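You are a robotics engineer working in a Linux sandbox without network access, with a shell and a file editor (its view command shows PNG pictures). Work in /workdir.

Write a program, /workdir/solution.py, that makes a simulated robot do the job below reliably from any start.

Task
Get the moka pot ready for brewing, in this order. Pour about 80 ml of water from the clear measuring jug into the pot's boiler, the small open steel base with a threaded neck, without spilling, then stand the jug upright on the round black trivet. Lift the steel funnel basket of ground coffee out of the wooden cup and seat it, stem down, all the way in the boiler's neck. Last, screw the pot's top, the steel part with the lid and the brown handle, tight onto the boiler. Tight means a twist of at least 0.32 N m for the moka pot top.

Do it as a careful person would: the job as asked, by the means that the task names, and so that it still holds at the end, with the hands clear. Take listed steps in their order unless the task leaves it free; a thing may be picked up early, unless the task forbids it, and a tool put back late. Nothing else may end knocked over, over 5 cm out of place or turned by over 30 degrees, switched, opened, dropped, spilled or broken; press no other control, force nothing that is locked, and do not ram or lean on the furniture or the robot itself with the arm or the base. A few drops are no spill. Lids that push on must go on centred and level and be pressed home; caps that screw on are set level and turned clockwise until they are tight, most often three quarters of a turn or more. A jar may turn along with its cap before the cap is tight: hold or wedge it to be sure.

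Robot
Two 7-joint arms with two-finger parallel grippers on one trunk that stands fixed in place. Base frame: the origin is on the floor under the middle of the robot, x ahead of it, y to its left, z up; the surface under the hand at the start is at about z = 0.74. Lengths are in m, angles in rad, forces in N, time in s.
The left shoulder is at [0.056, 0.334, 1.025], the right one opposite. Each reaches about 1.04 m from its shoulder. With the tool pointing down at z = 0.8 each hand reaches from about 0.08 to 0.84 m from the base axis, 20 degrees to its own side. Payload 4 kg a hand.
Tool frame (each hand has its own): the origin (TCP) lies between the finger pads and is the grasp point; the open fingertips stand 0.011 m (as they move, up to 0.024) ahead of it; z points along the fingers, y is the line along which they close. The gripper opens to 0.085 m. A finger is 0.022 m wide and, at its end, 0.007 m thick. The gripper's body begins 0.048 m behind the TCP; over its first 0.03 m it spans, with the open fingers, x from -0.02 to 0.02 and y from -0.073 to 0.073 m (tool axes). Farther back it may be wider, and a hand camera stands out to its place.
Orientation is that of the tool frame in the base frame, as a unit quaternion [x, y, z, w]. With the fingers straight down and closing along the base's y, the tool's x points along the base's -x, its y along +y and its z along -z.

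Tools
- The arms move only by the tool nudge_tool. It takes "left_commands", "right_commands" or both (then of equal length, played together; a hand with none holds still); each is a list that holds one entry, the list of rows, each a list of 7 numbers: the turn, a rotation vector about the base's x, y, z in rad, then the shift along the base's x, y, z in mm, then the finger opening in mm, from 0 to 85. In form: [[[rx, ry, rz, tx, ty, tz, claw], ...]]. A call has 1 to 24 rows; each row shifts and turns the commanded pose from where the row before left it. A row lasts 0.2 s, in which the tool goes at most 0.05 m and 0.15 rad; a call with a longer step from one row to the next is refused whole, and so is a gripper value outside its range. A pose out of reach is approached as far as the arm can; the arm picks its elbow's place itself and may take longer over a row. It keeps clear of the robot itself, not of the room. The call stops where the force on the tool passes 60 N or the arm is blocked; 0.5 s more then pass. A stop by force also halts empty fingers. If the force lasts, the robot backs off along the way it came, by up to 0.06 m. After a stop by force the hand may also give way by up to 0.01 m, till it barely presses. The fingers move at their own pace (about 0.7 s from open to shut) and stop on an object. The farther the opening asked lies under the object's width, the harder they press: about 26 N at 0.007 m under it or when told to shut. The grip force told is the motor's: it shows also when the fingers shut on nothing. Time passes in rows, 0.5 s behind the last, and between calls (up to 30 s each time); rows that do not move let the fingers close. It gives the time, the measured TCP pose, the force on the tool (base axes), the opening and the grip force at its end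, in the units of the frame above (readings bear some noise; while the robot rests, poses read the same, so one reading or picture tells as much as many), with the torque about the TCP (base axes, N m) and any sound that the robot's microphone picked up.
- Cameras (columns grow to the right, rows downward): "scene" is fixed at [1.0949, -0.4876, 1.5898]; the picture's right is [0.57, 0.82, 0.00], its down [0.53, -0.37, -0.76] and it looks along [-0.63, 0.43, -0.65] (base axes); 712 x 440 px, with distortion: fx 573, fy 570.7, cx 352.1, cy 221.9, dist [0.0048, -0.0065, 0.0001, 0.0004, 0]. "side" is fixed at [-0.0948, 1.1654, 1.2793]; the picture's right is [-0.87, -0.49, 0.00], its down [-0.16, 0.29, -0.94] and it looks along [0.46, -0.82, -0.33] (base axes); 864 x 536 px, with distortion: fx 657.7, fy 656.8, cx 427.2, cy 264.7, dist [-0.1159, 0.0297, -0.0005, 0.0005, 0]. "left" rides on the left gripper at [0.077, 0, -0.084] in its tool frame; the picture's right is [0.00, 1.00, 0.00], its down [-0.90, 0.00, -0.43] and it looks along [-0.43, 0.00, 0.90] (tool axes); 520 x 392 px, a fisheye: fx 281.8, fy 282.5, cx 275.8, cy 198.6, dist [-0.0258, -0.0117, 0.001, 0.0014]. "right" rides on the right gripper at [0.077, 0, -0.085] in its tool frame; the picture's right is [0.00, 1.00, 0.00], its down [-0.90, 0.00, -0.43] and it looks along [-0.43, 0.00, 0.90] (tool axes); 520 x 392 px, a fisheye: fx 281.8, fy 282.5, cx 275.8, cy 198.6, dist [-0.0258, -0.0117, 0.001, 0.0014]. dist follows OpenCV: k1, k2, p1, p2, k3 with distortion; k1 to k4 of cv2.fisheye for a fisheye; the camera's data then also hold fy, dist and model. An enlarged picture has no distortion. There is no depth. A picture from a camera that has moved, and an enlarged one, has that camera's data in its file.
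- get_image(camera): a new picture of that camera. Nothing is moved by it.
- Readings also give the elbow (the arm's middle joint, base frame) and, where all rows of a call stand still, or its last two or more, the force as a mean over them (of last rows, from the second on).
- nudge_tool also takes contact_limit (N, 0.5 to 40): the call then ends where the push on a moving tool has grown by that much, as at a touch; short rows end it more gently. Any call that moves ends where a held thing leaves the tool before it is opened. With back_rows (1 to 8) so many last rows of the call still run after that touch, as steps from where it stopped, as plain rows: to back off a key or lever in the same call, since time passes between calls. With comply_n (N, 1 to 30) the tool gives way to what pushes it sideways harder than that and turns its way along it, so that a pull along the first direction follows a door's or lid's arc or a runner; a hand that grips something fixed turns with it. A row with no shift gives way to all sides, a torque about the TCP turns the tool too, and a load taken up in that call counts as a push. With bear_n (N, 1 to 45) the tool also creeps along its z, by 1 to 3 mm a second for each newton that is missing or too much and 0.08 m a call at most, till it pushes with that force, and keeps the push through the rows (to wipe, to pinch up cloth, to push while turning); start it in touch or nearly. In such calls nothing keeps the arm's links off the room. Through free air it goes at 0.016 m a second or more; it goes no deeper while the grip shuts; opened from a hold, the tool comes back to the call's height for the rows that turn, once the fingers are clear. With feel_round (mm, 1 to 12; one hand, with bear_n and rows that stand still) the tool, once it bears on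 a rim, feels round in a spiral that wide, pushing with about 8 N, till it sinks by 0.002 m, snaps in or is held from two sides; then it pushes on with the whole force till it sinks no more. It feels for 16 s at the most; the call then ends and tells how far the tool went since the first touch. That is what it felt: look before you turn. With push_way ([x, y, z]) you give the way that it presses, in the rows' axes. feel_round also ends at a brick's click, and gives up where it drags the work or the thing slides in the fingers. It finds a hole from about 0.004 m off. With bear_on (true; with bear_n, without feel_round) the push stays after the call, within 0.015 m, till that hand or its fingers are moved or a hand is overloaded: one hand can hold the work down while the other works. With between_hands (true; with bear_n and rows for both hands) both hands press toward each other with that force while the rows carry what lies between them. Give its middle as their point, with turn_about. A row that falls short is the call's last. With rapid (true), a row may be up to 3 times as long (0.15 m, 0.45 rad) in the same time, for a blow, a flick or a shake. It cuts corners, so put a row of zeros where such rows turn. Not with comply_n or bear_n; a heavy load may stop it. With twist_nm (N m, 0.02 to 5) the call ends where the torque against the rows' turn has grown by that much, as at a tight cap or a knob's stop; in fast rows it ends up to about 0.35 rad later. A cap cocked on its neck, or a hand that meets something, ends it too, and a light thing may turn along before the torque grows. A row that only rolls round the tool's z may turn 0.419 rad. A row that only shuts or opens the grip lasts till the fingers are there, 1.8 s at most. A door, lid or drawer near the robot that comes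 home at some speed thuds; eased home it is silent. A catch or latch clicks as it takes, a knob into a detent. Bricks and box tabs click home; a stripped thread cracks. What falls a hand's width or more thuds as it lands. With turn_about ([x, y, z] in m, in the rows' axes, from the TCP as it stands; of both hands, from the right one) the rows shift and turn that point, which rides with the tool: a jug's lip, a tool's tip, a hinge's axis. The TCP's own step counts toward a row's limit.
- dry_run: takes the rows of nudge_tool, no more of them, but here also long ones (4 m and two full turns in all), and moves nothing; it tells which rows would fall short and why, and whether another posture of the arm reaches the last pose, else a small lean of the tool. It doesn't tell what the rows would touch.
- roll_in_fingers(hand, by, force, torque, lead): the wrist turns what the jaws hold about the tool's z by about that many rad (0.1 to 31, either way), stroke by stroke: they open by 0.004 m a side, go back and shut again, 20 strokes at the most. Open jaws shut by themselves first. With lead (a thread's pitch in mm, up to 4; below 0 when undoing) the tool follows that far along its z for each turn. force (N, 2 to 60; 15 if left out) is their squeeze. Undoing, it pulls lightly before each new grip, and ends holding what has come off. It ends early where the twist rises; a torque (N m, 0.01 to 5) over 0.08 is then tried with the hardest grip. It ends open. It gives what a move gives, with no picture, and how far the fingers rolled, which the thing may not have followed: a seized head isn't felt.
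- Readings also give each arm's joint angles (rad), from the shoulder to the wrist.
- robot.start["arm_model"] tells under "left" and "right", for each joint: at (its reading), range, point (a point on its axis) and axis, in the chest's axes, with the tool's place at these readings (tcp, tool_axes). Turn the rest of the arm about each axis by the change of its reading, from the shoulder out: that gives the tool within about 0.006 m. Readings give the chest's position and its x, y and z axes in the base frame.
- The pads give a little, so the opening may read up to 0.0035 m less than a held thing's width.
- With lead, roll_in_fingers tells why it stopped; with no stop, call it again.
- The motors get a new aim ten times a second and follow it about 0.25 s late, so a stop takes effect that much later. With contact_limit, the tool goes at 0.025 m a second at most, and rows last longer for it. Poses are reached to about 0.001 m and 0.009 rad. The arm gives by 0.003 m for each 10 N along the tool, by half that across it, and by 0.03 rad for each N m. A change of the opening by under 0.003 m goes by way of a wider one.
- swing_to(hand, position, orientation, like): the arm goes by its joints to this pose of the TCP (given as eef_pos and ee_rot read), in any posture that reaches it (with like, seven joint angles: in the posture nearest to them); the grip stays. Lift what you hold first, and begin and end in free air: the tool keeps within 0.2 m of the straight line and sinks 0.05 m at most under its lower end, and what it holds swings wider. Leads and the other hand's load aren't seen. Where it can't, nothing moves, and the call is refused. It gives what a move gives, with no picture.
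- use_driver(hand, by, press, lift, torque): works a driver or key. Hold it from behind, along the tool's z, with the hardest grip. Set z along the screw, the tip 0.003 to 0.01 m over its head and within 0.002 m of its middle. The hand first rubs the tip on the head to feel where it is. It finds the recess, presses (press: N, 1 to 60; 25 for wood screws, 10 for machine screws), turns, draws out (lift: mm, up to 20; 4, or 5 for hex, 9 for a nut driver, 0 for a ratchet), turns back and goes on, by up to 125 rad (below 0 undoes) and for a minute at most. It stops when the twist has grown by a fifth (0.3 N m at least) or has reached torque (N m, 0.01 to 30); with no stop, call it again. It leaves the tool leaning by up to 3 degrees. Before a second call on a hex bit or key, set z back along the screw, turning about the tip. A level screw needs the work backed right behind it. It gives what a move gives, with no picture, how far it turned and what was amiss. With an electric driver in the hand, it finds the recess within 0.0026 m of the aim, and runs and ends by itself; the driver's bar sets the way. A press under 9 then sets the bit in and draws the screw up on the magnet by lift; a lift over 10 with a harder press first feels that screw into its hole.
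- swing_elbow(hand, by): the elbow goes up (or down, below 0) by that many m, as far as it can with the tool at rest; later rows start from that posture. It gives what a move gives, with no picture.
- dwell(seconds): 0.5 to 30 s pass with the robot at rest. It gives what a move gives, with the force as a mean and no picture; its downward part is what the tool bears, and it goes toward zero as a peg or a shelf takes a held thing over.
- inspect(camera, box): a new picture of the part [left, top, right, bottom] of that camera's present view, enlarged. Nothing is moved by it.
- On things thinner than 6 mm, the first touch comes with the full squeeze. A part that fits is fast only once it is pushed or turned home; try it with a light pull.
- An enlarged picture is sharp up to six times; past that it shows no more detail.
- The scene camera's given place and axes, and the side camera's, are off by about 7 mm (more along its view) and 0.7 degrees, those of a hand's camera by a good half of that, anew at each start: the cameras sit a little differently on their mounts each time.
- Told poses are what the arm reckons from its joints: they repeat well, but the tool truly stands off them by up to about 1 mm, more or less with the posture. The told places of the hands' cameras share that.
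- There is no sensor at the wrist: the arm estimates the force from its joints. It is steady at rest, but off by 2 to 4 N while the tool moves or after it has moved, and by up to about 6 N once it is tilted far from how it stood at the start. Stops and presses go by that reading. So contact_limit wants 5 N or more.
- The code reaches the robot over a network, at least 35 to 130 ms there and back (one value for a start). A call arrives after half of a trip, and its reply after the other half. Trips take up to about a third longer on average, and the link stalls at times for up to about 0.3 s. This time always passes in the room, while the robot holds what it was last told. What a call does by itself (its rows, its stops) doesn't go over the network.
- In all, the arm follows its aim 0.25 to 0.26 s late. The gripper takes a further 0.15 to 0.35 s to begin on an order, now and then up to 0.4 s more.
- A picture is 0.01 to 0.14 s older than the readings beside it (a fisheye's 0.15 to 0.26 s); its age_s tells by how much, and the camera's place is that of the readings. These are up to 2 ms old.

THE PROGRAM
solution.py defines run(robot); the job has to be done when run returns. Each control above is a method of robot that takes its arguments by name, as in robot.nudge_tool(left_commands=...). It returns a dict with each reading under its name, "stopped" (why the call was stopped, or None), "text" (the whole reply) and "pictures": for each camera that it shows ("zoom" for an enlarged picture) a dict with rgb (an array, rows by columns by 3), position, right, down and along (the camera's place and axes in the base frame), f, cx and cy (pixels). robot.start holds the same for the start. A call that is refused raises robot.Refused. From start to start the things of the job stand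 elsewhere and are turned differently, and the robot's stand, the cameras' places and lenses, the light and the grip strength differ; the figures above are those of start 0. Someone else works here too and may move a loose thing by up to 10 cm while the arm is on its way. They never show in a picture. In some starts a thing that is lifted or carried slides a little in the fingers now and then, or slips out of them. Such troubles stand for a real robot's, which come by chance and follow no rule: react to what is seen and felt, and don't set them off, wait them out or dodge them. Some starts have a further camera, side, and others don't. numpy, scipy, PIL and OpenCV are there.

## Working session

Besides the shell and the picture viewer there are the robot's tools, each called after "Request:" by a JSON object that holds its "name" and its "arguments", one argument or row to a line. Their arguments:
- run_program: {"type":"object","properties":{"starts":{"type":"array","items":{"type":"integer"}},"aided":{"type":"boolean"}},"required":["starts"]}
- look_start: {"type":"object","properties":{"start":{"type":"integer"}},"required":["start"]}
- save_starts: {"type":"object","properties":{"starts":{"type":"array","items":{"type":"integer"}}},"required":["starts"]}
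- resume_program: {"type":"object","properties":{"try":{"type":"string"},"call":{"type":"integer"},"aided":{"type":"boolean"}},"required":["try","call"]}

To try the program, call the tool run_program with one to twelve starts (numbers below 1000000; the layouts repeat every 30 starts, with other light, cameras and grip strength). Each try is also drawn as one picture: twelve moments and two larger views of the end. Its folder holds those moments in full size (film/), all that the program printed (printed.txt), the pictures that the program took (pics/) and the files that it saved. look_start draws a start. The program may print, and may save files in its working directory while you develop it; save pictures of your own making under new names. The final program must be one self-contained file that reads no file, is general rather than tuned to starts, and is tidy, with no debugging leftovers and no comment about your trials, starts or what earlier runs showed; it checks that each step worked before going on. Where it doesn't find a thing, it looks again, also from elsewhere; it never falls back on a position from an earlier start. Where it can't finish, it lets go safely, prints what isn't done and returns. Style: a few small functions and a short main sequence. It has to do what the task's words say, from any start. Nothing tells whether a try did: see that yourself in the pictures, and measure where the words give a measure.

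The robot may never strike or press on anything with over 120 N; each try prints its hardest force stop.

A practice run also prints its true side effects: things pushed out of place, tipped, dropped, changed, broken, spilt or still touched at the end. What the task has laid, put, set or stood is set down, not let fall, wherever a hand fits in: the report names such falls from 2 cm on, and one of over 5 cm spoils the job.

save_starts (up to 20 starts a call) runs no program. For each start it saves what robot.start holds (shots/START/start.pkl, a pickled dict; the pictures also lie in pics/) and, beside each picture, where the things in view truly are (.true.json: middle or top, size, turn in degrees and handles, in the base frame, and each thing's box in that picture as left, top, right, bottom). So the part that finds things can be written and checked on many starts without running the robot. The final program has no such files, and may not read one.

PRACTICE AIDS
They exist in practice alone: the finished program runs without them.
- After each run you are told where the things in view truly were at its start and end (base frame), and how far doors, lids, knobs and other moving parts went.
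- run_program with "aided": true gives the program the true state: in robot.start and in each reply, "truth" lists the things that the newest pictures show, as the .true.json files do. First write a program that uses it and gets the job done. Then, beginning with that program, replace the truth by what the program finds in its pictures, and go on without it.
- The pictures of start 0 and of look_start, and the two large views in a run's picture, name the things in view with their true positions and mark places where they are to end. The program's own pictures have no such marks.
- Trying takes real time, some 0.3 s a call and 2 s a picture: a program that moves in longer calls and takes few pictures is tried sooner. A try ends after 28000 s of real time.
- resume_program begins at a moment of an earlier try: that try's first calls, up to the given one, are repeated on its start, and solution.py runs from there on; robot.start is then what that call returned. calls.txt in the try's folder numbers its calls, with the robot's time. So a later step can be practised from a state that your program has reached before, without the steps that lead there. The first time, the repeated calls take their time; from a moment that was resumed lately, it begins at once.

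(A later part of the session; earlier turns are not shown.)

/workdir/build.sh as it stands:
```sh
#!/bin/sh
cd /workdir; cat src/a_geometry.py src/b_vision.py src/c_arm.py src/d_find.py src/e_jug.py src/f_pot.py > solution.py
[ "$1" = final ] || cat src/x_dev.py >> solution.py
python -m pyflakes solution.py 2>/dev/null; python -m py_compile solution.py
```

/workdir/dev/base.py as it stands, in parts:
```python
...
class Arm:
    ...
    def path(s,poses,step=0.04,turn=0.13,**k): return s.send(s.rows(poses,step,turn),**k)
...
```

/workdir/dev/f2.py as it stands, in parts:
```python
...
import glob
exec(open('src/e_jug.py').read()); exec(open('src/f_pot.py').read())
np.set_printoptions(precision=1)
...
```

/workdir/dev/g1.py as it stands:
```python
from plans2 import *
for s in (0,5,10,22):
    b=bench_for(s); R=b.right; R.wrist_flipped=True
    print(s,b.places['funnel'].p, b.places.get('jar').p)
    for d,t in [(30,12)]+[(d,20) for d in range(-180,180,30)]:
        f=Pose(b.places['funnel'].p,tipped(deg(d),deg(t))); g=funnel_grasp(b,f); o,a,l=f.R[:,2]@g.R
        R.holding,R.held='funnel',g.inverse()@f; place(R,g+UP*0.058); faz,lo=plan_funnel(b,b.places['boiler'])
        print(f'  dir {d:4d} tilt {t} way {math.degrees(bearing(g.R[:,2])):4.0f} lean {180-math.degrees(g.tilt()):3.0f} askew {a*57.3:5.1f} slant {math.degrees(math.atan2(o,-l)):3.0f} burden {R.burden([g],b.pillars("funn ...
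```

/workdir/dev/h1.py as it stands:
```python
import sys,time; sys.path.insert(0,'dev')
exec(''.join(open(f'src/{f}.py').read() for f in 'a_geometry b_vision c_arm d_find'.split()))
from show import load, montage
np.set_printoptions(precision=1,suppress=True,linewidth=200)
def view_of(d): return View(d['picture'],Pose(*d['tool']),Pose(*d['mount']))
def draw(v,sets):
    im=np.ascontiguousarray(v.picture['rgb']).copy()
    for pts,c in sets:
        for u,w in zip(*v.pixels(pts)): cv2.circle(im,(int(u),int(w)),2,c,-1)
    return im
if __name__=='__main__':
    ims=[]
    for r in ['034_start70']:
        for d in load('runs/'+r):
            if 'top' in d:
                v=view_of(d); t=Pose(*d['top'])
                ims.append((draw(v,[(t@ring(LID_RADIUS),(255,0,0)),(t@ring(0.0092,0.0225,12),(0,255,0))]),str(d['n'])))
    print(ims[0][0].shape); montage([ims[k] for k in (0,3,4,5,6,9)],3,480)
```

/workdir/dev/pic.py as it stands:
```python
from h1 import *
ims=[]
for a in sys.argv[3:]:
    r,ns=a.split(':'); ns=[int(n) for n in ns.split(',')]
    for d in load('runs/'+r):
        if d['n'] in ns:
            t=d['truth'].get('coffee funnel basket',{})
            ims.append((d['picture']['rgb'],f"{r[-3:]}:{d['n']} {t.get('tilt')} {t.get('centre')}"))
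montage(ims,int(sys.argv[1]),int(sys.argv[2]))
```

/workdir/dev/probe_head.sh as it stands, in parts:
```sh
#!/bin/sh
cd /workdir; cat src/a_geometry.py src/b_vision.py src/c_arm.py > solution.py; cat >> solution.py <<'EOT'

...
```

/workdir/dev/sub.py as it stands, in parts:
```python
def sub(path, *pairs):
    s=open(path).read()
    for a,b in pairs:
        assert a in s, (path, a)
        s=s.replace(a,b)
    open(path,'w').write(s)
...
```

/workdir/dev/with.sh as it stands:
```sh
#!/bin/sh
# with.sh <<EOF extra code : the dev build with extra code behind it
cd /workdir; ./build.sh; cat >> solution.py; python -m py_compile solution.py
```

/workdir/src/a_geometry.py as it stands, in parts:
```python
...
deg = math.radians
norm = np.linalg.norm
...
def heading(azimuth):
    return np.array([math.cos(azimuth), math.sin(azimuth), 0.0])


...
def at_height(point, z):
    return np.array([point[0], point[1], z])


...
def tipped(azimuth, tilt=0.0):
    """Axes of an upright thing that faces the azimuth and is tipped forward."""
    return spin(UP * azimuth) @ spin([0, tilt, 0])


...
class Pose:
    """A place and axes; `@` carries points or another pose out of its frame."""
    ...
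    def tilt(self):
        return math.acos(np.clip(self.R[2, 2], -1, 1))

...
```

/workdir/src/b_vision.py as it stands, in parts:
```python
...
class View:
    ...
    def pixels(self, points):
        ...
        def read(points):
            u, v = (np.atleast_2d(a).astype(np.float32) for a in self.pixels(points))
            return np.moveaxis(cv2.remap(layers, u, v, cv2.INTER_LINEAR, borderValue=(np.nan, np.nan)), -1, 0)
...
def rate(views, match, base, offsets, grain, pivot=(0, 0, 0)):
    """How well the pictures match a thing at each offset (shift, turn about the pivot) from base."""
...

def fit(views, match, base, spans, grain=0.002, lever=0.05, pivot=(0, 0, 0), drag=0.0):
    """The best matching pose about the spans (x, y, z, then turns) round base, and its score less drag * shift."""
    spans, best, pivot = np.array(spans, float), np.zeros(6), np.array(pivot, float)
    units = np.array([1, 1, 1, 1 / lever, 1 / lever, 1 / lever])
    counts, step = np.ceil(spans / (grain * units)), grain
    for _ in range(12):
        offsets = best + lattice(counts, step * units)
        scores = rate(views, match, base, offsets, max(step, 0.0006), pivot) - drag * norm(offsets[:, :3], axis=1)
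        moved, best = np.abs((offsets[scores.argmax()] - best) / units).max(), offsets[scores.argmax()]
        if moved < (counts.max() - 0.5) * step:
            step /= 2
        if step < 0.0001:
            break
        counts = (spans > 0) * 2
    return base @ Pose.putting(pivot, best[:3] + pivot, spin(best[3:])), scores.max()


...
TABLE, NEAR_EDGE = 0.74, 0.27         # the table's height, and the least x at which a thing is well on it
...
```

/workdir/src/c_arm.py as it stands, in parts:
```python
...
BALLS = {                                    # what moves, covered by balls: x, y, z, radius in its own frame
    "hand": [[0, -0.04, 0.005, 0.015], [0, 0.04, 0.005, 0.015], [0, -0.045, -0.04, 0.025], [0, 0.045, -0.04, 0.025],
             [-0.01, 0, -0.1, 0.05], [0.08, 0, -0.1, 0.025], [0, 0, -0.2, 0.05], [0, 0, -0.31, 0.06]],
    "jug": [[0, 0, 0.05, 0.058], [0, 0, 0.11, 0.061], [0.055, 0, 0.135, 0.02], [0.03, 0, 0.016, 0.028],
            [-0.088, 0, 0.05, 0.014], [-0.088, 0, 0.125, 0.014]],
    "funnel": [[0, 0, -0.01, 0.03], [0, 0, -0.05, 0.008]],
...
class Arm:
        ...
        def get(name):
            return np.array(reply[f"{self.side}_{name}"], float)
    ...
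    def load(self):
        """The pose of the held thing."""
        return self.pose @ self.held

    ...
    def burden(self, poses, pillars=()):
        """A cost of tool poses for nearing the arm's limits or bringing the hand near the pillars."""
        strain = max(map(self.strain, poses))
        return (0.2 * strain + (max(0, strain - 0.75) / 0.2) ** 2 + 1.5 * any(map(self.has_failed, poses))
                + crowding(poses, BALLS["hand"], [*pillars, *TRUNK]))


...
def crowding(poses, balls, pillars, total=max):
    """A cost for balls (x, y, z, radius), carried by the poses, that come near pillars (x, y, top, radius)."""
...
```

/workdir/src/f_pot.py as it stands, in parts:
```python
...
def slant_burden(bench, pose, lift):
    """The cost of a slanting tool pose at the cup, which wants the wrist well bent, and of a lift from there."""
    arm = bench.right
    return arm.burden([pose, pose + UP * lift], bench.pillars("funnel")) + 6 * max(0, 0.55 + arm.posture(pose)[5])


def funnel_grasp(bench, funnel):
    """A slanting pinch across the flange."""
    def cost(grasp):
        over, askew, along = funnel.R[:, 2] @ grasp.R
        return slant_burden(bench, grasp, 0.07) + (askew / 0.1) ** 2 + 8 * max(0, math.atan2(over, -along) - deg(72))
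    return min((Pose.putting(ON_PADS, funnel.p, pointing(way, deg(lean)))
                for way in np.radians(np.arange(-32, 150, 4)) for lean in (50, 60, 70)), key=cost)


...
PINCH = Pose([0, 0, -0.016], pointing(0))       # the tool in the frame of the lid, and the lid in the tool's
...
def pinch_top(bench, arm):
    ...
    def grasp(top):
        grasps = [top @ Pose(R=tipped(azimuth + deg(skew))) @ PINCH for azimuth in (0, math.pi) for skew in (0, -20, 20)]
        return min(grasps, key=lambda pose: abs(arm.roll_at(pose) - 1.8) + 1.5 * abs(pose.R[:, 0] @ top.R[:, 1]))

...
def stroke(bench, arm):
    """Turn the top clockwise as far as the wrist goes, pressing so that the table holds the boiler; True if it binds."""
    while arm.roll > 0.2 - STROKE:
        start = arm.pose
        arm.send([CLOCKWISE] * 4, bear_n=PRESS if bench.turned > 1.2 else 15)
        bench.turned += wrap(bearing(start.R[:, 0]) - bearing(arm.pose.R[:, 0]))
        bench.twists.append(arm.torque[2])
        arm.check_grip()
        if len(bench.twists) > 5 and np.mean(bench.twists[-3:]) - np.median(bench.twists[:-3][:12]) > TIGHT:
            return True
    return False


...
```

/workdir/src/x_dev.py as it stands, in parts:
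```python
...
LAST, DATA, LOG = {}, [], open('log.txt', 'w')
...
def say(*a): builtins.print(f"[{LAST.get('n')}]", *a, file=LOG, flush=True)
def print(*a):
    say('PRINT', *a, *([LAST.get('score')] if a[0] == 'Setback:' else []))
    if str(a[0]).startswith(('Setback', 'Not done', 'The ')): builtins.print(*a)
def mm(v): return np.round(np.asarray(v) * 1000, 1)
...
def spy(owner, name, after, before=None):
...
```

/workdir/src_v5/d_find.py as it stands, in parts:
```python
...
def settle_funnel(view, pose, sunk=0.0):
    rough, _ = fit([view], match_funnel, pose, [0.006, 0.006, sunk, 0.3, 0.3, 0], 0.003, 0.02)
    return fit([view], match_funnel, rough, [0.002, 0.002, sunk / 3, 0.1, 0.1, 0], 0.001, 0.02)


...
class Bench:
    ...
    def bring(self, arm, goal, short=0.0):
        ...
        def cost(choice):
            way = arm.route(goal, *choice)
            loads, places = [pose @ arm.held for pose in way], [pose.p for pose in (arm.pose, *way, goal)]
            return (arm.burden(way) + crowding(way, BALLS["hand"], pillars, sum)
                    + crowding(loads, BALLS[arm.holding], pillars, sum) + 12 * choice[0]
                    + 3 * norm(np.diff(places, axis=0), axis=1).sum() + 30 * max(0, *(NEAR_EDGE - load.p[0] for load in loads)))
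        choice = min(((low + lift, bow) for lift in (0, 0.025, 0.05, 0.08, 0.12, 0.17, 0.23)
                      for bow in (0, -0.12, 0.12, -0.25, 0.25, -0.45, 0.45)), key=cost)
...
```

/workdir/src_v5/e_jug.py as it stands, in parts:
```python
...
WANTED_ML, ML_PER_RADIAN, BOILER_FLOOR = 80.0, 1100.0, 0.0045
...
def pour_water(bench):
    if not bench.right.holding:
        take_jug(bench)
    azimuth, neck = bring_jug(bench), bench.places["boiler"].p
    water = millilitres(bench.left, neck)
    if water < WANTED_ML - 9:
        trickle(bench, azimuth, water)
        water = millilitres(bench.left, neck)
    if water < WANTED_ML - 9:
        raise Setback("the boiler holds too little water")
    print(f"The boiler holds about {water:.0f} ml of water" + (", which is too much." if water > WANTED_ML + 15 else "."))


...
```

View /tmp/m.png

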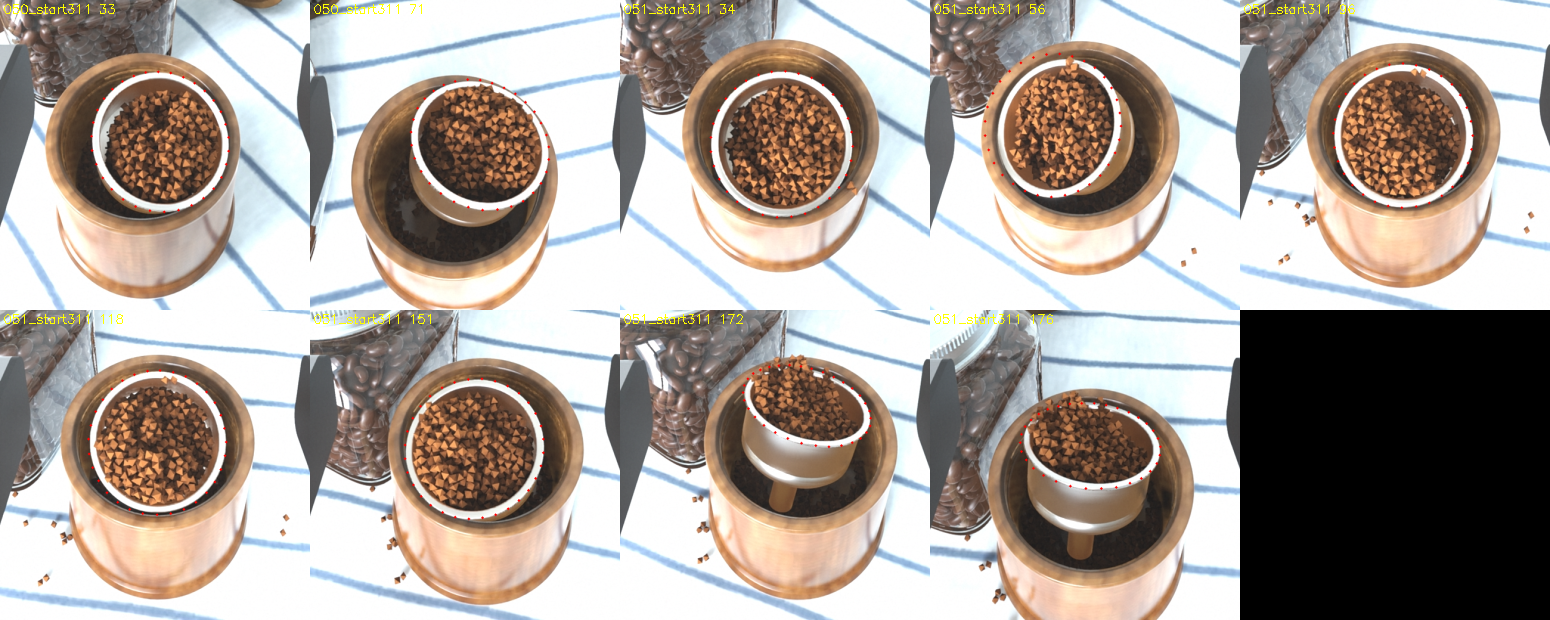

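```bash
cd /workdir; sed -n '/^\[11[0-9]\]/,/^\[135\]/p' runs/051_start311/log.txt | cut -c1-170 | head -14; python dev/pic.py 4 390 051_start311:118,120,121,122,123,124,125,126,127,128,129,130,131,132,133,134,135,136,137,138; grep -E "funnel in hand" runs/051_start311/log.txt | cut -c1-150
```

```text
[117] fly r [] [0.728 0.066 0.919] strain 0.33 [ 0.5  0.9  0.   1.7  0.1 -0.7 -0. ] [ 0.5  0.9 -0.   1.7  0.1 -0.7 -0. ] t 253.2
[118] confirm r funnel True [0.47, 0.82, 0.83] err [-16.9 -12.1  -0. ] -5 [0.769 0.093]
[120] confirm r jar True [0.82] err [-1.7 -0.8  0. ] 0 [0.779 0.207]
[123] fly r [] [0.763 0.086 0.862] strain 0.39 [ 0.4  1.   0.   1.3  1.2 -0.5 -0.8] [ 0.2  1.  -0.2  1.3  1.2 -0.4 -0.7] t 258.1
[124] sure funnel 0.75 [1.  0.4 0.6]
[126] MOVED coffee funnel basket [0.781, 0.102, 0.8] 136.0 [0.778, 0.118, 0.795] 105.0 45
[126] MOVED wooden grounds cup [0.779, 0.1, 0.778] -70.0 [0.77, 0.113, 0.778] -77.0 0
[132] fly r [] [0.742 0.058 0.927] strain 0.43 [ 0.3  0.9  0.   1.5  1.3 -0.5 -0.9] [ 0.3  0.9 -0.1  1.5  1.3 -0.5 -0.9] t 269.7
[133] confirm r funnel False [0.08, 0.21, 0.21] err [-11.9 -26.1   8. ]  [0.769 0.093]
[135] confirm r funnel False [0.29, 0.36, 0.36] err [-35.9 -14.1   8. ]  [0.745 0.105]
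[3] funnel in hand 0.73 [-2.8  0.1 14.7] [ 0.938  0.099 -0.333] tilt 11.5 true 12 err [-0.8 -0.2 -0.8]
[6] funnel in hand 0.73 [-3.3 -0.2 15. ] [ 0.94   0.075 -0.334] tilt 26.9 true 26 err [ 0.1  0.6 -1.1]
[43] funnel in hand 0.77 [-4.5 -0.1 13.3] [ 0.592  0.018 -0.805] tilt 24.3 true 18 err [0.6 1.5 1. ]
[45] funnel in hand 0.74 [-3.6  0.1 12.8] [ 0.56   0.085 -0.824] tilt 23.2 true 29 err [-2.5  3.6 -0.5]
[66] funnel in hand 0.72 [-5.   0.4 13.7] [ 0.639  0.129 -0.758] tilt 30.6 true 26 err [1.3 3.7 1.5]
[68] funnel in hand 0.68 [-6.1  0.3 13.8] [ 0.567  0.09  -0.819] tilt 31.3 true 34 err [ 1.1  5.  -0.5]
[105] funnel in hand 0.76 [-4.8  0.2 13.3] [ 0.7   0.14 -0.7 ] tilt 26.2 true 20 err [0.5 3.4 1.4]
[107] funnel in hand 0.74 [-5.3 -0.3 13.3] [ 0.697  0.095 -0.711] tilt 27.2 true 21 err [1.3 2.4 0.8]
[160] funnel in hand 0.73 [-2.9 -0.4 14.4] [ 0.848 -0.165 -0.503] tilt 14.2 true 14 err [-0.3  0.3 -0.2]
[162] funnel in hand 0.79 [-3.1  0.3 15. ] [ 0.846 -0.133 -0.516] tilt 28.1 true 27 err [-0.9  0.9  0.1]
[185] funnel in hand 0.56 [-6.  -0.3 16. ] [0.989 0.108 0.102] tilt 26.2 true 26 err [-1.1 -0.2 -0.3]
```

View /tmp/m.png

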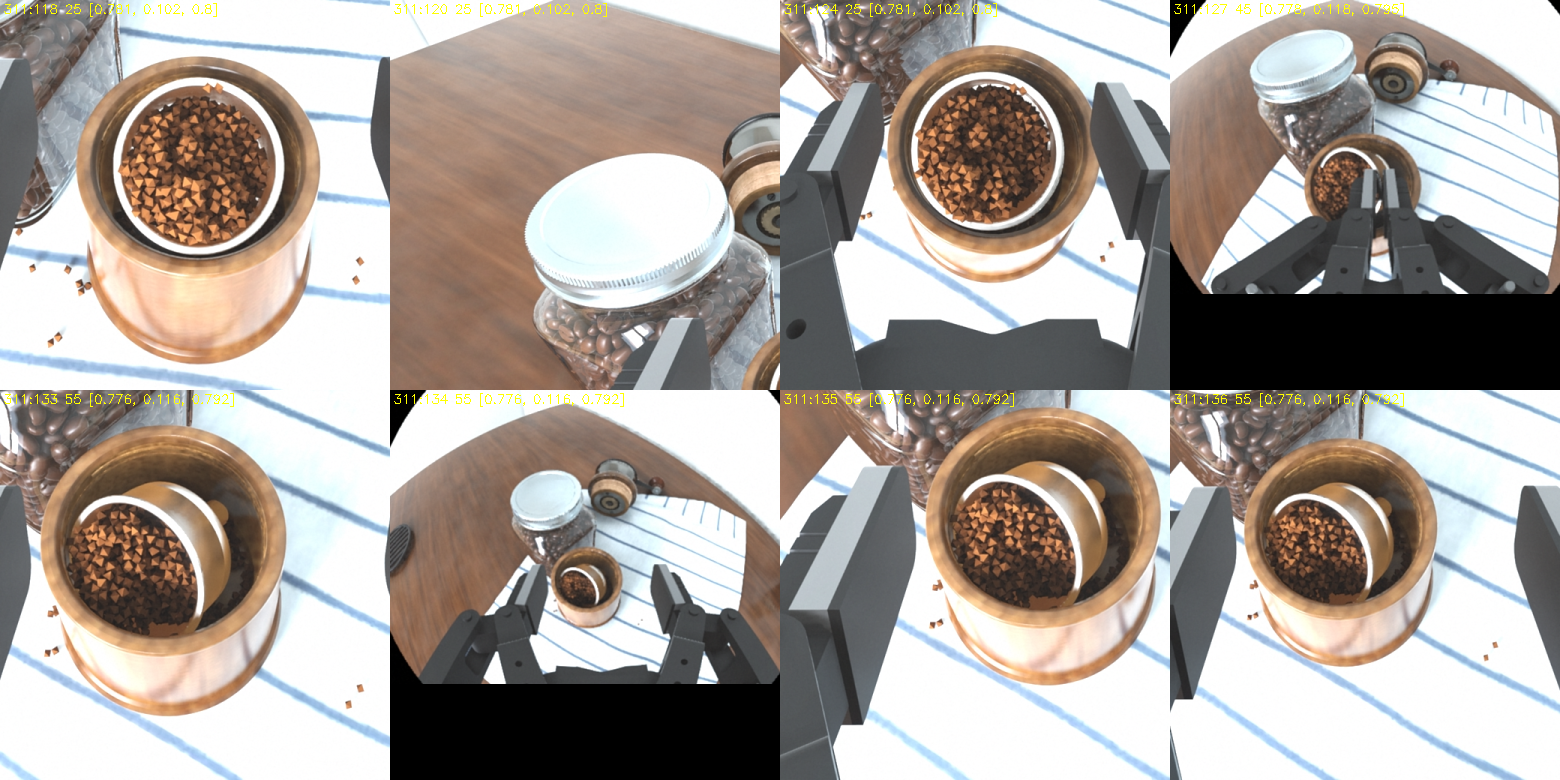

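```bash
cd /workdir; python - <<'EOF'
import sys; sys.path.insert(0,'dev')
from sub import *
sub('src/b_vision.py',('''def fit(views, match, base, spans, grain=0.002, lever=0.05, pivot=(0, 0, 0), drag=0.0):
    """The best matching pose about the spans (x, y, z, then turns) round base, and its score less drag * shift."""
''','''def fit(views, match, base, spans, grain=0.002, lever=0.05, pivot=(0, 0, 0), drag=(0, 0)):
    """The best matching pose about the spans (x, y, z, turns) round base, and its score less drag * (shift, turn)."""
'''),('''        scores = rate(views, match, base, offsets, max(step, 0.0006), pivot) - drag * norm(offsets[:, :3], axis=1)
''','''        scores = (rate(views, match, base, offsets, max(step, 0.0006), pivot)
                  - norm(offsets.reshape(-1, 2, 3), axis=2) @ drag)
'''))
s=open('src/e_jug.py').read().replace('drag=10','drag=(10, 0)').replace('drag=5','drag=(5, 0)'); open('src/e_jug.py','w').write(s)
EOF
cat > dev/f6.py <<'EOF'
from h1 import *
import glob
def settle(view, pose, sunk, a, b):
    rough, _ = fit([view], match_funnel, pose, [0.006, 0.006, sunk, 0.3, 0.3, 0], 0.003, 0.02, drag=(0,a))
    return fit([view], match_funnel, rough, [0.002, 0.002, sunk / 3, 0.1, 0.1, 0], 0.001, 0.02, drag=(0,b))
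opts=[(0,0),(0.1,0),(0.2,0),(0.3,0),(0.5,0)]
rows=[]
for r in sorted(glob.glob('runs/045_*')+glob.glob('runs/048_*')+['runs/050_start311','runs/051_start311','runs/047_start304']):
    for d in load(r):
        t=d['truth'].get('coffee funnel basket'); c=d['truth'].get('wooden grounds cup')
        if not t or not c or d['side']!='right': continue
        v=view_of(d)
        if 'confirm' in d['tag'] and t['tilt']<35:
            pl=at_height(c['centre'],0.828)
            if norm(np.array(v.pixels(pl))-v.layers.shape[0]/2)>120: continue
            p,s=fit([v],match_funnel,Pose(pl),[0.02,0.02,0,0,0,0]); kind,sunk='cup',0
        elif 'see_held_funnel' in d['tag']:
            p=Pose(*d['tool'])@Pose(*d['held']); kind,sunk='hand',0.006
        else: continue
        res=[settle(v,p,sunk,*o) for o in opts]; e=[math.degrees(q.tilt())-t['tilt'] for q,_ in res]
        rows.append((kind,e))
        if np.abs(e).max()>2.5: print(r[5:],d['n'],kind,'true',t['tilt'],'exp',round(math.degrees(p.tilt())),np.round(e),np.round([s for _,s in res],2).tolist())
for k in ('cup','hand'):
    E=np.array([e for kk,e in rows if kk==k]); print(k,len(E),np.abs(E).mean(0).round(2).tolist(),np.median(np.abs(E),0).round(2).tolist())
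EOF
python dev/f6.py
```

```text
047_start304 27 cup true 24 exp 0 [-3. -1. -3. -7. -7.] [0.65, 0.65, 0.65, 0.63, 0.63]
047_start304 31 cup true 24 exp 0 [ 1.  1.  2. -3. -3.] [0.76, 0.76, 0.77, 0.77, 0.76]
047_start304 40 hand true 24 exp 27 [-2. -2. -4. -4. -4.] [0.63, 0.63, 0.63, 0.63, 0.63]
048_start32 202 cup true 18 exp 0 [-5. -5. -5. -4. -4.] [0.87, 0.87, 0.87, 0.87, 0.87]
050_start311 81 hand true 14 exp 15 [40. -0. -0. -0. -0.] [0.69, 0.7, 0.7, 0.7, 0.7]
051_start311 34 cup true 17 exp 0 [3. 3. 3. 7. 4.] [0.88, 0.88, 0.88, 0.87, 0.88]
051_start311 43 hand true 18 exp 19 [6. 7. 2. 2. 2.] [0.77, 0.78, 0.78, 0.78, 0.78]
051_start311 45 hand true 29 exp 27 [-6. -0. -2. -2. -2.] [0.74, 0.74, 0.74, 0.74, 0.74]
051_start311 56 cup true 26 exp 0 [  4. -13. -13. -13. -13.] [0.58, 0.54, 0.54, 0.54, 0.54]
051_start311 66 hand true 26 exp 28 [ 5.  6. 10. 10. 10.] [0.72, 0.72, 0.74, 0.74, 0.74]
051_start311 68 hand true 34 exp 27 [-3.  1.  0.  0.  0.] [0.68, 0.69, 0.69, 0.69, 0.69]
051_start311 96 cup true 20 exp 0 [16.  3.  3.  3.  2.] [0.87, 0.86, 0.86, 0.86, 0.86]
051_start311 105 hand true 20 exp 36 [ 6. 18. 17. 17. 17.] [0.76, 0.76, 0.76, 0.76, 0.76]
051_start311 107 hand true 21 exp 27 [6. 6. 4. 4. 5.] [0.74, 0.74, 0.74, 0.74, 0.74]
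051_start311 118 cup true 25 exp 0 [ 8.  5. -6.  4.  7.] [0.83, 0.83, 0.81, 0.84, 0.85]
051_start311 151 cup true 14 exp 0 [32. 32. 31.  1.  1.] [0.88, 0.88, 0.87, 0.89, 0.89]
051_start311 160 hand true 14 exp 45 [ 0.  0. 41. 41. 40.] [0.73, 0.73, 0.68, 0.68, 0.68]
051_start311 176 cup true 25 exp 0 [ 1.  1.  1.  1. -4.] [0.63, 0.63, 0.63, 0.63, 0.53]
cup 27 [3.25, 2.87, 3.01, 2.14, 2.19] [1.06, 1.06, 1.18, 1.18, 1.06]
hand 95 [1.37, 1.03, 1.42, 1.43, 1.44] [0.65, 0.65, 0.59, 0.63, 0.65]
```

```bash
cd /workdir; python - <<'EOF'
import sys; sys.path.insert(0,'dev')
from sub import *
sub('src/d_find.py',('''[0.006, 0.006, sunk, 0.3, 0.3, 0], 0.003, 0.02)''','''[0.006, 0.006, sunk, 0.3, 0.3, 0], 0.003, 0.02, drag=(0, 0.3))'''))
sub('src/f_pot.py',('''        return slant_burden(bench, grasp, 0.07) + (askew / 0.1) ** 2 + 8 * max(0, math.atan2(over, -along) - deg(72))
''','''        off_slant = abs(math.atan2(over, -along) - deg(66))
        return slant_burden(bench, grasp, 0.07) + (askew / 0.1) ** 2 + 8 * max(0, off_slant - deg(7))
'''),('for lean in (50, 60, 70)), key=cost)','for lean in (50, 60, 70, 78)), key=cost)'),('''    """A slanting pinch across the flange."""''','''    """A pinch across the flange, so slanting that the camera can tell how the funnel tilts in it."""'''))
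EOF
./build.sh; sed -i 's/for s in (0,5,10,22)/for s in (13,4,22)/; s/\[(d,20) for d in range(-180,180,30)\]/[(d,16) for d in range(-180,180,30)]/' dev/g1.py; python dev/g1.py | cut -c1-130
```

```text
13 [0.847 0.157 0.827] [0.831 0.258 0.871]
  dir   30 tilt 12 way   56 lean  60 askew   5.2 slant  71 burden 0.80 [ 1.8 -0.5 -1.5] -> 100 lift 0.00 bow -0.12 L 0.50 gap  23/
  dir -180 tilt 16 way   28 lean  78 askew  -7.4 slant  64 burden 3.01 [-0.2 -0.6  0.1] ->  90 lift 0.03 bow  0.00 L 0.54 gap  23/
  dir -150 tilt 16 way   32 lean  78 askew  -0.6 slant  62 burden 2.55 [ 0.  -0.6 -0. ] ->  90 lift 0.03 bow  0.00 L 0.54 gap  21/
  dir -120 tilt 16 way   64 lean  70 askew  -1.1 slant  54 burden 0.71 [ 1.6 -0.7 -1.2] ->  90 lift 0.03 bow  0.00 L 0.53 gap  20/
  dir  -90 tilt 16 way   64 lean  70 askew   6.9 slant  56 burden 0.71 [ 1.6 -0.7 -1.2] -> 100 lift 0.03 bow  0.00 L 0.52 gap  20/
  dir  -60 tilt 16 way   64 lean  70 askew  13.1 slant  61 burden 0.71 [ 1.6 -0.7 -1.2] -> 100 lift 0.03 bow  0.00 L 0.52 gap  20/
  dir  -30 tilt 16 way   64 lean  70 askew  15.8 slant  69 burden 0.71 [ 1.6 -0.7 -1.2] -> 100 lift 0.00 bow -0.12 L 0.50 gap  21/
  dir    0 tilt 16 way   56 lean  60 askew  13.1 slant  69 burden 0.80 [ 1.8 -0.5 -1.5] -> 100 lift 0.00 bow -0.12 L 0.50 gap  22/
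  dir   30 tilt 16 way   56 lean  60 askew   6.9 slant  74 burden 0.80 [ 1.8 -0.5 -1.5] ->  90 lift 0.00 bow -0.12 L 0.53 gap  23/
  dir   60 tilt 16 way   60 lean  60 askew   0.0 slant  76 burden 0.88 [ 1.9 -0.6 -1.6] -> 120 lift 0.03 bow -0.25 L 0.54 gap  23/
  dir   90 tilt 16 way   64 lean  60 askew  -6.9 slant  74 burden 1.22 [ 2.  -0.7 -1.6] ->  80 lift 0.00 bow -0.12 L 0.55 gap  25/
  dir  120 tilt 16 way   64 lean  60 askew -13.1 slant  69 burden 1.22 [ 2.  -0.7 -1.6] ->  80 lift 0.00 bow -0.12 L 0.54 gap  25/
  dir  150 tilt 16 way    8 lean  78 askew  -9.7 slant  65 burden 4.86 [-1.  -0.7  0.7] ->  90 lift 0.03 bow  0.00 L 0.54 gap  24/
4 [0.747 0.107 0.827] [0.731 0.208 0.871]
  dir   30 tilt 12 way   56 lean  60 askew   5.2 slant  71 burden 0.50 [ 1.2 -0.6 -0.8] -> 160 lift 0.00 bow  0.00 L 0.31 gap  23/
  dir -180 tilt 16 way   28 lean  78 askew  -7.4 slant  64 burden 2.99 [-0.2 -1.   0.1] -> 140 lift 0.03 bow  0.00 L 0.39 gap  23/
  dir -150 tilt 16 way   48 lean  70 askew  -4.9 slant  55 burden 0.97 [ 0.6 -0.8 -0.3] -> 140 lift 0.03 bow  0.00 L 0.40 gap  21/
  dir -120 tilt 16 way   72 lean  78 askew  -3.3 slant  62 burden 0.12 [ 1.3 -1.1 -0.7] -> 150 lift 0.00 bow  0.00 L 0.34 gap  20/
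  dir  -90 tilt 16 way   84 lean  78 askew   1.7 slant  62 burden 0.27 [ 1.6 -1.2 -1. ] -> 150 lift 0.00 bow  0.00 L 0.34 gap  20/
  dir  -60 tilt 16 way   84 lean  78 askew   9.3 slant  65 burden 0.27 [ 1.6 -1.2 -1. ] -> 160 lift 0.00 bow  0.12 L 0.33 gap  20/
  dir  -30 tilt 16 way   84 lean  70 askew  14.4 slant  63 burden 0.23 [ 1.7 -1.1 -1.1] -> 160 lift 0.00 bow  0.12 L 0.33 gap  21/
  dir    0 tilt 16 way   12 lean  60 askew   3.3 slant  76 burden 4.65 [-1.  -0.5  0.7] -> 160 lift 0.03 bow  0.00 L 0.31 gap  22/
  dir   30 tilt 16 way   56 lean  60 askew   6.9 slant  74 burden 0.50 [ 1.2 -0.6 -0.8] -> 160 lift 0.00 bow  0.00 L 0.30 gap  23/
  dir   60 tilt 16 way   64 lean  50 askew   1.1 slant  66 burden 0.26 [ 1.9 -0.6 -1.4] -> 150 lift 0.00 bow  0.00 L 0.33 gap  25/
  dir   90 tilt 16 way   80 lean  50 askew  -2.7 slant  66 burden 0.22 [ 2.1 -0.9 -1.5] -> 150 lift 0.00 bow  0.00 L 0.33 gap  25/
  dir  120 tilt 16 way   84 lean  60 askew  -9.3 slant  73 burden 0.28 [ 1.9 -1.1 -1.3] -> 150 lift 0.00 bow  0.00 L 0.32 gap  25/
  dir  150 tilt 16 way   84 lean  60 askew -14.4 slant  67 burden 0.28 [ 1.9 -1.1 -1.3] -> 140 lift 0.03 bow  0.00 L 0.38 gap  24/
22 [0.797 0.157 0.827] [0.781 0.258 0.871]
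  dir   30 tilt 12 way   60 lean  60 askew   6.0 slant  70 burden 0.36 [ 1.6 -0.6 -1.2] -> 100 lift 0.00 bow  0.00 L 0.43 gap  23/
  dir -180 tilt 16 way   28 lean  78 askew  -7.4 slant  64 burden 2.97 [-0.2 -0.8  0.1] ->  90 lift 0.03 bow  0.00 L 0.49 gap  23/
  dir -150 tilt 16 way   48 lean  70 askew  -4.9 slant  55 burden 0.99 [ 0.7 -0.6 -0.5] ->  90 lift 0.03 bow  0.00 L 0.49 gap  21/
  dir -120 tilt 16 way   72 lean  78 askew  -3.3 slant  62 burden 0.30 [ 1.4 -1.  -0.9] -> 100 lift 0.03 bow  0.00 L 0.48 gap  20/
  dir  -90 tilt 16 way   72 lean  78 askew   4.9 slant  63 burden 0.30 [ 1.4 -1.  -0.9] -> 100 lift 0.03 bow  0.00 L 0.48 gap  20/
  dir  -60 tilt 16 way   76 lean  78 askew  11.0 slant  66 burden 0.74 [ 1.5 -1.  -1.1] -> 110 lift 0.03 bow  0.00 L 0.46 gap  20/
  dir  -30 tilt 16 way   72 lean  70 askew  15.4 slant  67 burden 0.30 [ 1.6 -0.9 -1.1] -> 110 lift 0.00 bow  0.00 L 0.41 gap  21/
  dir    0 tilt 16 way   12 lean  50 askew   3.3 slant  66 burden 5.03 [-2.2 -0.5  1.9] -> 100 lift 0.03 bow  0.00 L 0.47 gap  22/
  dir   30 tilt 16 way   60 lean  60 askew   7.9 slant  74 burden 0.36 [ 1.6 -0.6 -1.2] -> 100 lift 0.00 bow  0.00 L 0.43 gap  23/
  dir   60 tilt 16 way   60 lean  50 askew   0.0 slant  66 burden 0.52 [ 2.2 -0.6 -1.8] -> 100 lift 0.00 bow  0.00 L 0.43 gap  25/
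  dir   90 tilt 16 way   72 lean  60 askew  -4.9 slant  75 burden 0.52 [ 1.9 -0.8 -1.4] ->  90 lift 0.00 bow  0.00 L 0.45 gap  25/
  dir  120 tilt 16 way   72 lean  60 askew -11.7 slant  71 burden 0.52 [ 1.9 -0.8 -1.4] ->  90 lift 0.00 bow  0.00 L 0.45 gap  25/
  dir  150 tilt 16 way   68 lean  70 askew -15.6 slant  72 burden 0.15 [ 1.5 -0.8 -1. ] ->  90 lift 0.00 bow  0.00 L 0.45 gap  24/
```

```bash
cd /workdir; sed -i 's/+ (askew \/ 0.1) \*\* 2 + 8 \* max(0, off_slant/+ 12 * abs(askew) + 8 * max(0, off_slant/' src/f_pot.py; ./build.sh; python dev/g1.py | cut -c1-75; awk 'length>120{print FILENAME": "FNR": "length}' src/[a-f]*.py
```

```text
13 [0.847 0.157 0.827] [0.831 0.258 0.871]
  dir   30 tilt 12 way   56 lean  60 askew   5.2 slant  71 burden 0.80 [ 1.
  dir -180 tilt 16 way   52 lean  70 askew -12.4 slant  60 burden 0.94 [ 1.
  dir -150 tilt 16 way   32 lean  78 askew  -0.6 slant  62 burden 2.55 [ 0.
  dir -120 tilt 16 way   60 lean  70 askew   0.0 slant  54 burden 0.81 [ 1.
  dir  -90 tilt 16 way   64 lean  70 askew   6.9 slant  56 burden 0.71 [ 1.
  dir  -60 tilt 16 way   64 lean  70 askew  13.1 slant  61 burden 0.71 [ 1.
  dir  -30 tilt 16 way   64 lean  70 askew  15.8 slant  69 burden 0.71 [ 1.
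  dir    0 tilt 16 way   56 lean  60 askew  13.1 slant  69 burden 0.80 [ 1.
  dir   30 tilt 16 way   56 lean  60 askew   6.9 slant  74 burden 0.80 [ 1.
  dir   60 tilt 16 way   60 lean  60 askew   0.0 slant  76 burden 0.88 [ 1.
  dir   90 tilt 16 way   60 lean  60 askew  -7.9 slant  74 burden 0.88 [ 1.
  dir  120 tilt 16 way   60 lean  60 askew -13.7 slant  68 burden 0.88 [ 1.
  dir  150 tilt 16 way   64 lean  70 askew -15.8 slant  71 burden 0.71 [ 1.
4 [0.747 0.107 0.827] [0.731 0.208 0.871]
  dir   30 tilt 12 way   60 lean  60 askew   6.0 slant  70 burden 0.31 [ 1.
  dir -180 tilt 16 way   64 lean  70 askew -14.2 slant  63 burden 0.13 [ 1.
  dir -150 tilt 16 way   64 lean  70 askew  -8.8 slant  57 burden 0.13 [ 1.
  dir -120 tilt 16 way   72 lean  78 askew  -3.3 slant  62 burden 0.12 [ 1.
  dir  -90 tilt 16 way   84 lean  78 askew   1.7 slant  62 burden 0.27 [ 1.
  dir  -60 tilt 16 way   84 lean  78 askew   9.3 slant  65 burden 0.27 [ 1.
  dir  -30 tilt 16 way   80 lean  70 askew  14.8 slant  64 burden 0.14 [ 1.
  dir    0 tilt 16 way   64 lean  60 askew  14.2 slant  67 burden 0.18 [ 1.
  dir   30 tilt 16 way   64 lean  60 askew   8.8 slant  73 burden 0.18 [ 1.
  dir   60 tilt 16 way   64 lean  50 askew   1.1 slant  66 burden 0.26 [ 1.
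  dir   90 tilt 16 way   80 lean  50 askew  -2.7 slant  66 burden 0.22 [ 2.
  dir  120 tilt 16 way   84 lean  60 askew  -9.3 slant  73 burden 0.28 [ 1.
  dir  150 tilt 16 way   80 lean  60 askew -14.8 slant  66 burden 0.15 [ 1.
22 [0.797 0.157 0.827] [0.781 0.258 0.871]
  dir   30 tilt 12 way   60 lean  60 askew   6.0 slant  70 burden 0.36 [ 1.
  dir -180 tilt 16 way   64 lean  70 askew -14.2 slant  63 burden 0.18 [ 1.
  dir -150 tilt 16 way   64 lean  70 askew  -8.8 slant  57 burden 0.18 [ 1.
  dir -120 tilt 16 way   72 lean  78 askew  -3.3 slant  62 burden 0.30 [ 1.
  dir  -90 tilt 16 way   72 lean  78 askew   4.9 slant  63 burden 0.30 [ 1.
  dir  -60 tilt 16 way   68 lean  70 askew  12.4 slant  60 burden 0.15 [ 1.
  dir  -30 tilt 16 way   68 lean  70 askew  15.6 slant  68 burden 0.15 [ 1.
  dir    0 tilt 16 way   64 lean  60 askew  14.2 slant  67 burden 0.23 [ 1.
  dir   30 tilt 16 way   64 lean  60 askew   8.8 slant  73 burden 0.23 [ 1.
  dir   60 tilt 16 way   60 lean  50 askew   0.0 slant  66 burden 0.52 [ 2.
  dir   90 tilt 16 way   68 lean  60 askew  -5.9 slant  75 burden 0.24 [ 1.
  dir  120 tilt 16 way   68 lean  60 askew -12.4 slant  70 burden 0.24 [ 1.
  dir  150 tilt 16 way   68 lean  70 askew -15.6 slant  72 burden 0.15 [ 1.
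src/d_find.py: 119: 128
src/e_jug.py: 232: 122
src/f_pot.py: 209: 121
src/f_pot.py: 319: 121
```

```bash
cd /workdir; python - <<'EOF'
import sys; sys.path.insert(0,'dev')
from sub import *
sub('src/d_find.py',('''            return (arm.burden(way) + crowding(way, BALLS["hand"], pillars, sum)
                    + crowding(loads, BALLS[arm.holding], pillars, sum) + 12 * choice[0]
                    + 3 * norm(np.diff(places, axis=0), axis=1).sum() + 30 * max(0, *(NEAR_EDGE - load.p[0] for load in loads)))
''','''            length, overhang = norm(np.diff(places, axis=0), axis=1).sum(), NEAR_EDGE - min(load.p[0] for load in loads)
            return (arm.burden(way) + 12 * choice[0] + 3 * length + 30 * max(0, overhang)
                    + crowding(way, BALLS["hand"], pillars, sum) + crowding(loads, BALLS[arm.holding], pillars, sum))
'''))
sub('src/e_jug.py',('''    print(f"The boiler holds about {water:.0f} ml of water" + (", which is too much." if water > WANTED_ML + 15 else "."))
''','''    print(f"The boiler holds about {water:.0f} ml of water." + " That is too much." * (water > WANTED_ML + 15))
'''))
sub('src/f_pot.py',('''        grasps = [top @ Pose(R=tipped(azimuth + deg(skew))) @ PINCH for azimuth in (0, math.pi) for skew in (0, -20, 20)]
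''','''        grasps = [top @ Pose(R=tipped(deg(azimuth))) @ PINCH for azimuth in (0, -20, 20, 180, 160, 200)]
'''),('''"""Turn the top clockwise as far as the wrist goes, pressing so that the table holds the boiler; True if it binds."""''','''"""Turn the top clockwise as far as the wrist goes, pressing the boiler onto the table; says whether it binds."""'''))
EOF
./build.sh; python - <<'EOF'
import re,glob,numpy as np
for f in sorted(glob.glob('/workdir/runs/*/log.txt')):
    for l in open(f):
        m=re.match(r'\[(\d+)\] MOVED (.*?) (\[.*?\]) \S+ (\[.*?\])',l)
        if m:
            a,b=eval(m[3]),eval(m[4]); d=np.hypot(a[0]-b[0],a[1]-b[1])
            if d>0.03 and not (m[2]=='coffee funnel basket' and d>0.15): print(f[14:-8],m[1],m[2],a,b)
EOF
```

```text
024_start0 205 moka pot lid [0.63, -0.15, 0.851] [0.46, 0.0, 0.935]
024_start0 230 moka pot lid [0.458, -0.001, 0.851] [0.549, 0.189, 0.949]
024_start0 235 moka pot lid [0.55, 0.189, 0.929] [0.456, 0.238, 0.916]
024_start1 189 moka pot lid [0.58, -0.2, 0.852] [0.456, -0.192, 0.95]
024_start1 194 moka pot lid [0.456, -0.191, 0.93] [0.351, -0.211, 0.915]
028_start40 190 lid [1.03, -0.21, 0.873] [1.02, -0.32, 0.913]
028_start40 191 lid [1.02, -0.32, 0.913] [1.03, -0.21, 0.873]
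028_start40 191 lid [1.03, -0.21, 0.873] [1.02, -0.32, 0.913]
028_start40 192 lid [1.02, -0.32, 0.913] [1.03, -0.21, 0.873]
037_start311 98 moka boiler [0.327, 0.097, 0.771] [0.407, 0.194, 0.771]
```

```bash
cd /workdir; sed -n '/^\[8[0-9]\]/,/^\[10[5-9]\]/p' runs/037_start311/log.txt | cut -c1-190 | head -30; sed -n '88,100p' runs/037_start311/calls.txt
```

```text
[82] funnel in hand 0.83 [-2.7 -0.8 14.9] [ 0.992  0.085 -0.097] tilt 0.4 true 1 err [-1.  -0.7 -1.5]
[84]   at [ 3.6 -2.1 13.8] [-1.  2.  1.] [-0.28 -0.2  -0.3 ] 0.0548
[85] funnel in hand 0.81 [-2.8 -0.6 15. ] [ 0.992  0.085 -0.097] tilt 0.5 true 1 err [-0.8  0.3 -0.8]
[85] PROBE (3, 0) rel [ 2.4 -0.1 21. ] 0.69 free after [ 2.2 -0.3 13.7] tilt [ 0.1 -0.5] F [ 2. -2.  1.]
[87] funnel in hand 0.83 [-3.  -0.6 15.2] [ 0.992  0.085 -0.097] tilt 0.3 true 1 err [-1.  -0.5 -1.3]
[90] funnel in hand 0.82 [-2.8 -0.8 15.1] [ 0.992  0.085 -0.097] tilt 0.3 true 1 err [-0.7 -0.6 -1.7]
[92]   at [ 6.5 -3.7 14.7] [-0.  1.  1.] [-0.16 -0.07 -0.39] 0.0548
[93] PRINT Setback: cannot make out the funnel [0.72, 0.36, 0.36]
[98] MOVED moka boiler [0.327, 0.097, 0.771] -133.0 [0.407, 0.194, 0.771] -127.0 0
[99] carry r [1.05 0.45] [0.79  0.095 0.905] strain 0.44 [ 0.3  1.1  0.   1.3  1.  -0.8 -0.7] [ 0.2  1.1 -0.3  1.3  1.1 -0.6 -0.5] t 152.4
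[100]   at [477.6   2.8  27. ] [ 1. -1.  4.] [-0.42  0.13 -0.11] 0.0548
[101]   at [477.6   2.8  27.1] [ 1. -1.  4.] [-0.38  0.15 -0.16] 0.0548
[108] fly r [] [0.771 0.069 0.927] strain 0.51 [ 0.3  0.9  0.   1.3  1.6 -0.6 -1.2] [ 0.3  0.9 -0.1  1.3  1.6 -0.5 -1.1] t 169.7
88 136.4 s inspect
89 137.4 s nudge_tool
90 137.4 s inspect
91 137.8 s inspect
92 140.6 s nudge_tool
93 140.6 s inspect
94 141.7 s nudge_tool
95 142.7 s nudge_tool
96 142.7 s inspect
97 143.4 s dry_run
98 148.9 s nudge_tool
99 152.4 s nudge_tool
100 157.8 s nudge_tool
```

```bash
cd /workdir; dev/with.sh <<'EOF'
def _stale(b, arm, name, *a):
    if 'rng' not in LAST:
        LAST['rng'] = np.random.default_rng(int(abs(b.robot.start['pictures']['scene']['position'][0]) * 1e6))
        LAST['todo'] = list(LAST['rng'].choice(['jug', 'funnel', 'top', 'boiler0', 'boiler1', 'boiler2'], 2, replace=False))
    key = name + ({'jug': '0', 'funnel': '1', 'top': '2'}.get(b.right.holding or b.left.holding, '') if name == 'boiler' else '')
    if key in LAST['todo']:
        LAST['todo'].remove(key); shift = LAST['rng'].uniform(0.04, 0.1) * heading(LAST['rng'].uniform(0, math.tau))
        b.places[name] = b.places[name] + shift; say('INJECT', key, mm(shift))
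spy(Bench, 'close_in', lambda *a: None, _stale)
EOF
```

```text
(no output)
```

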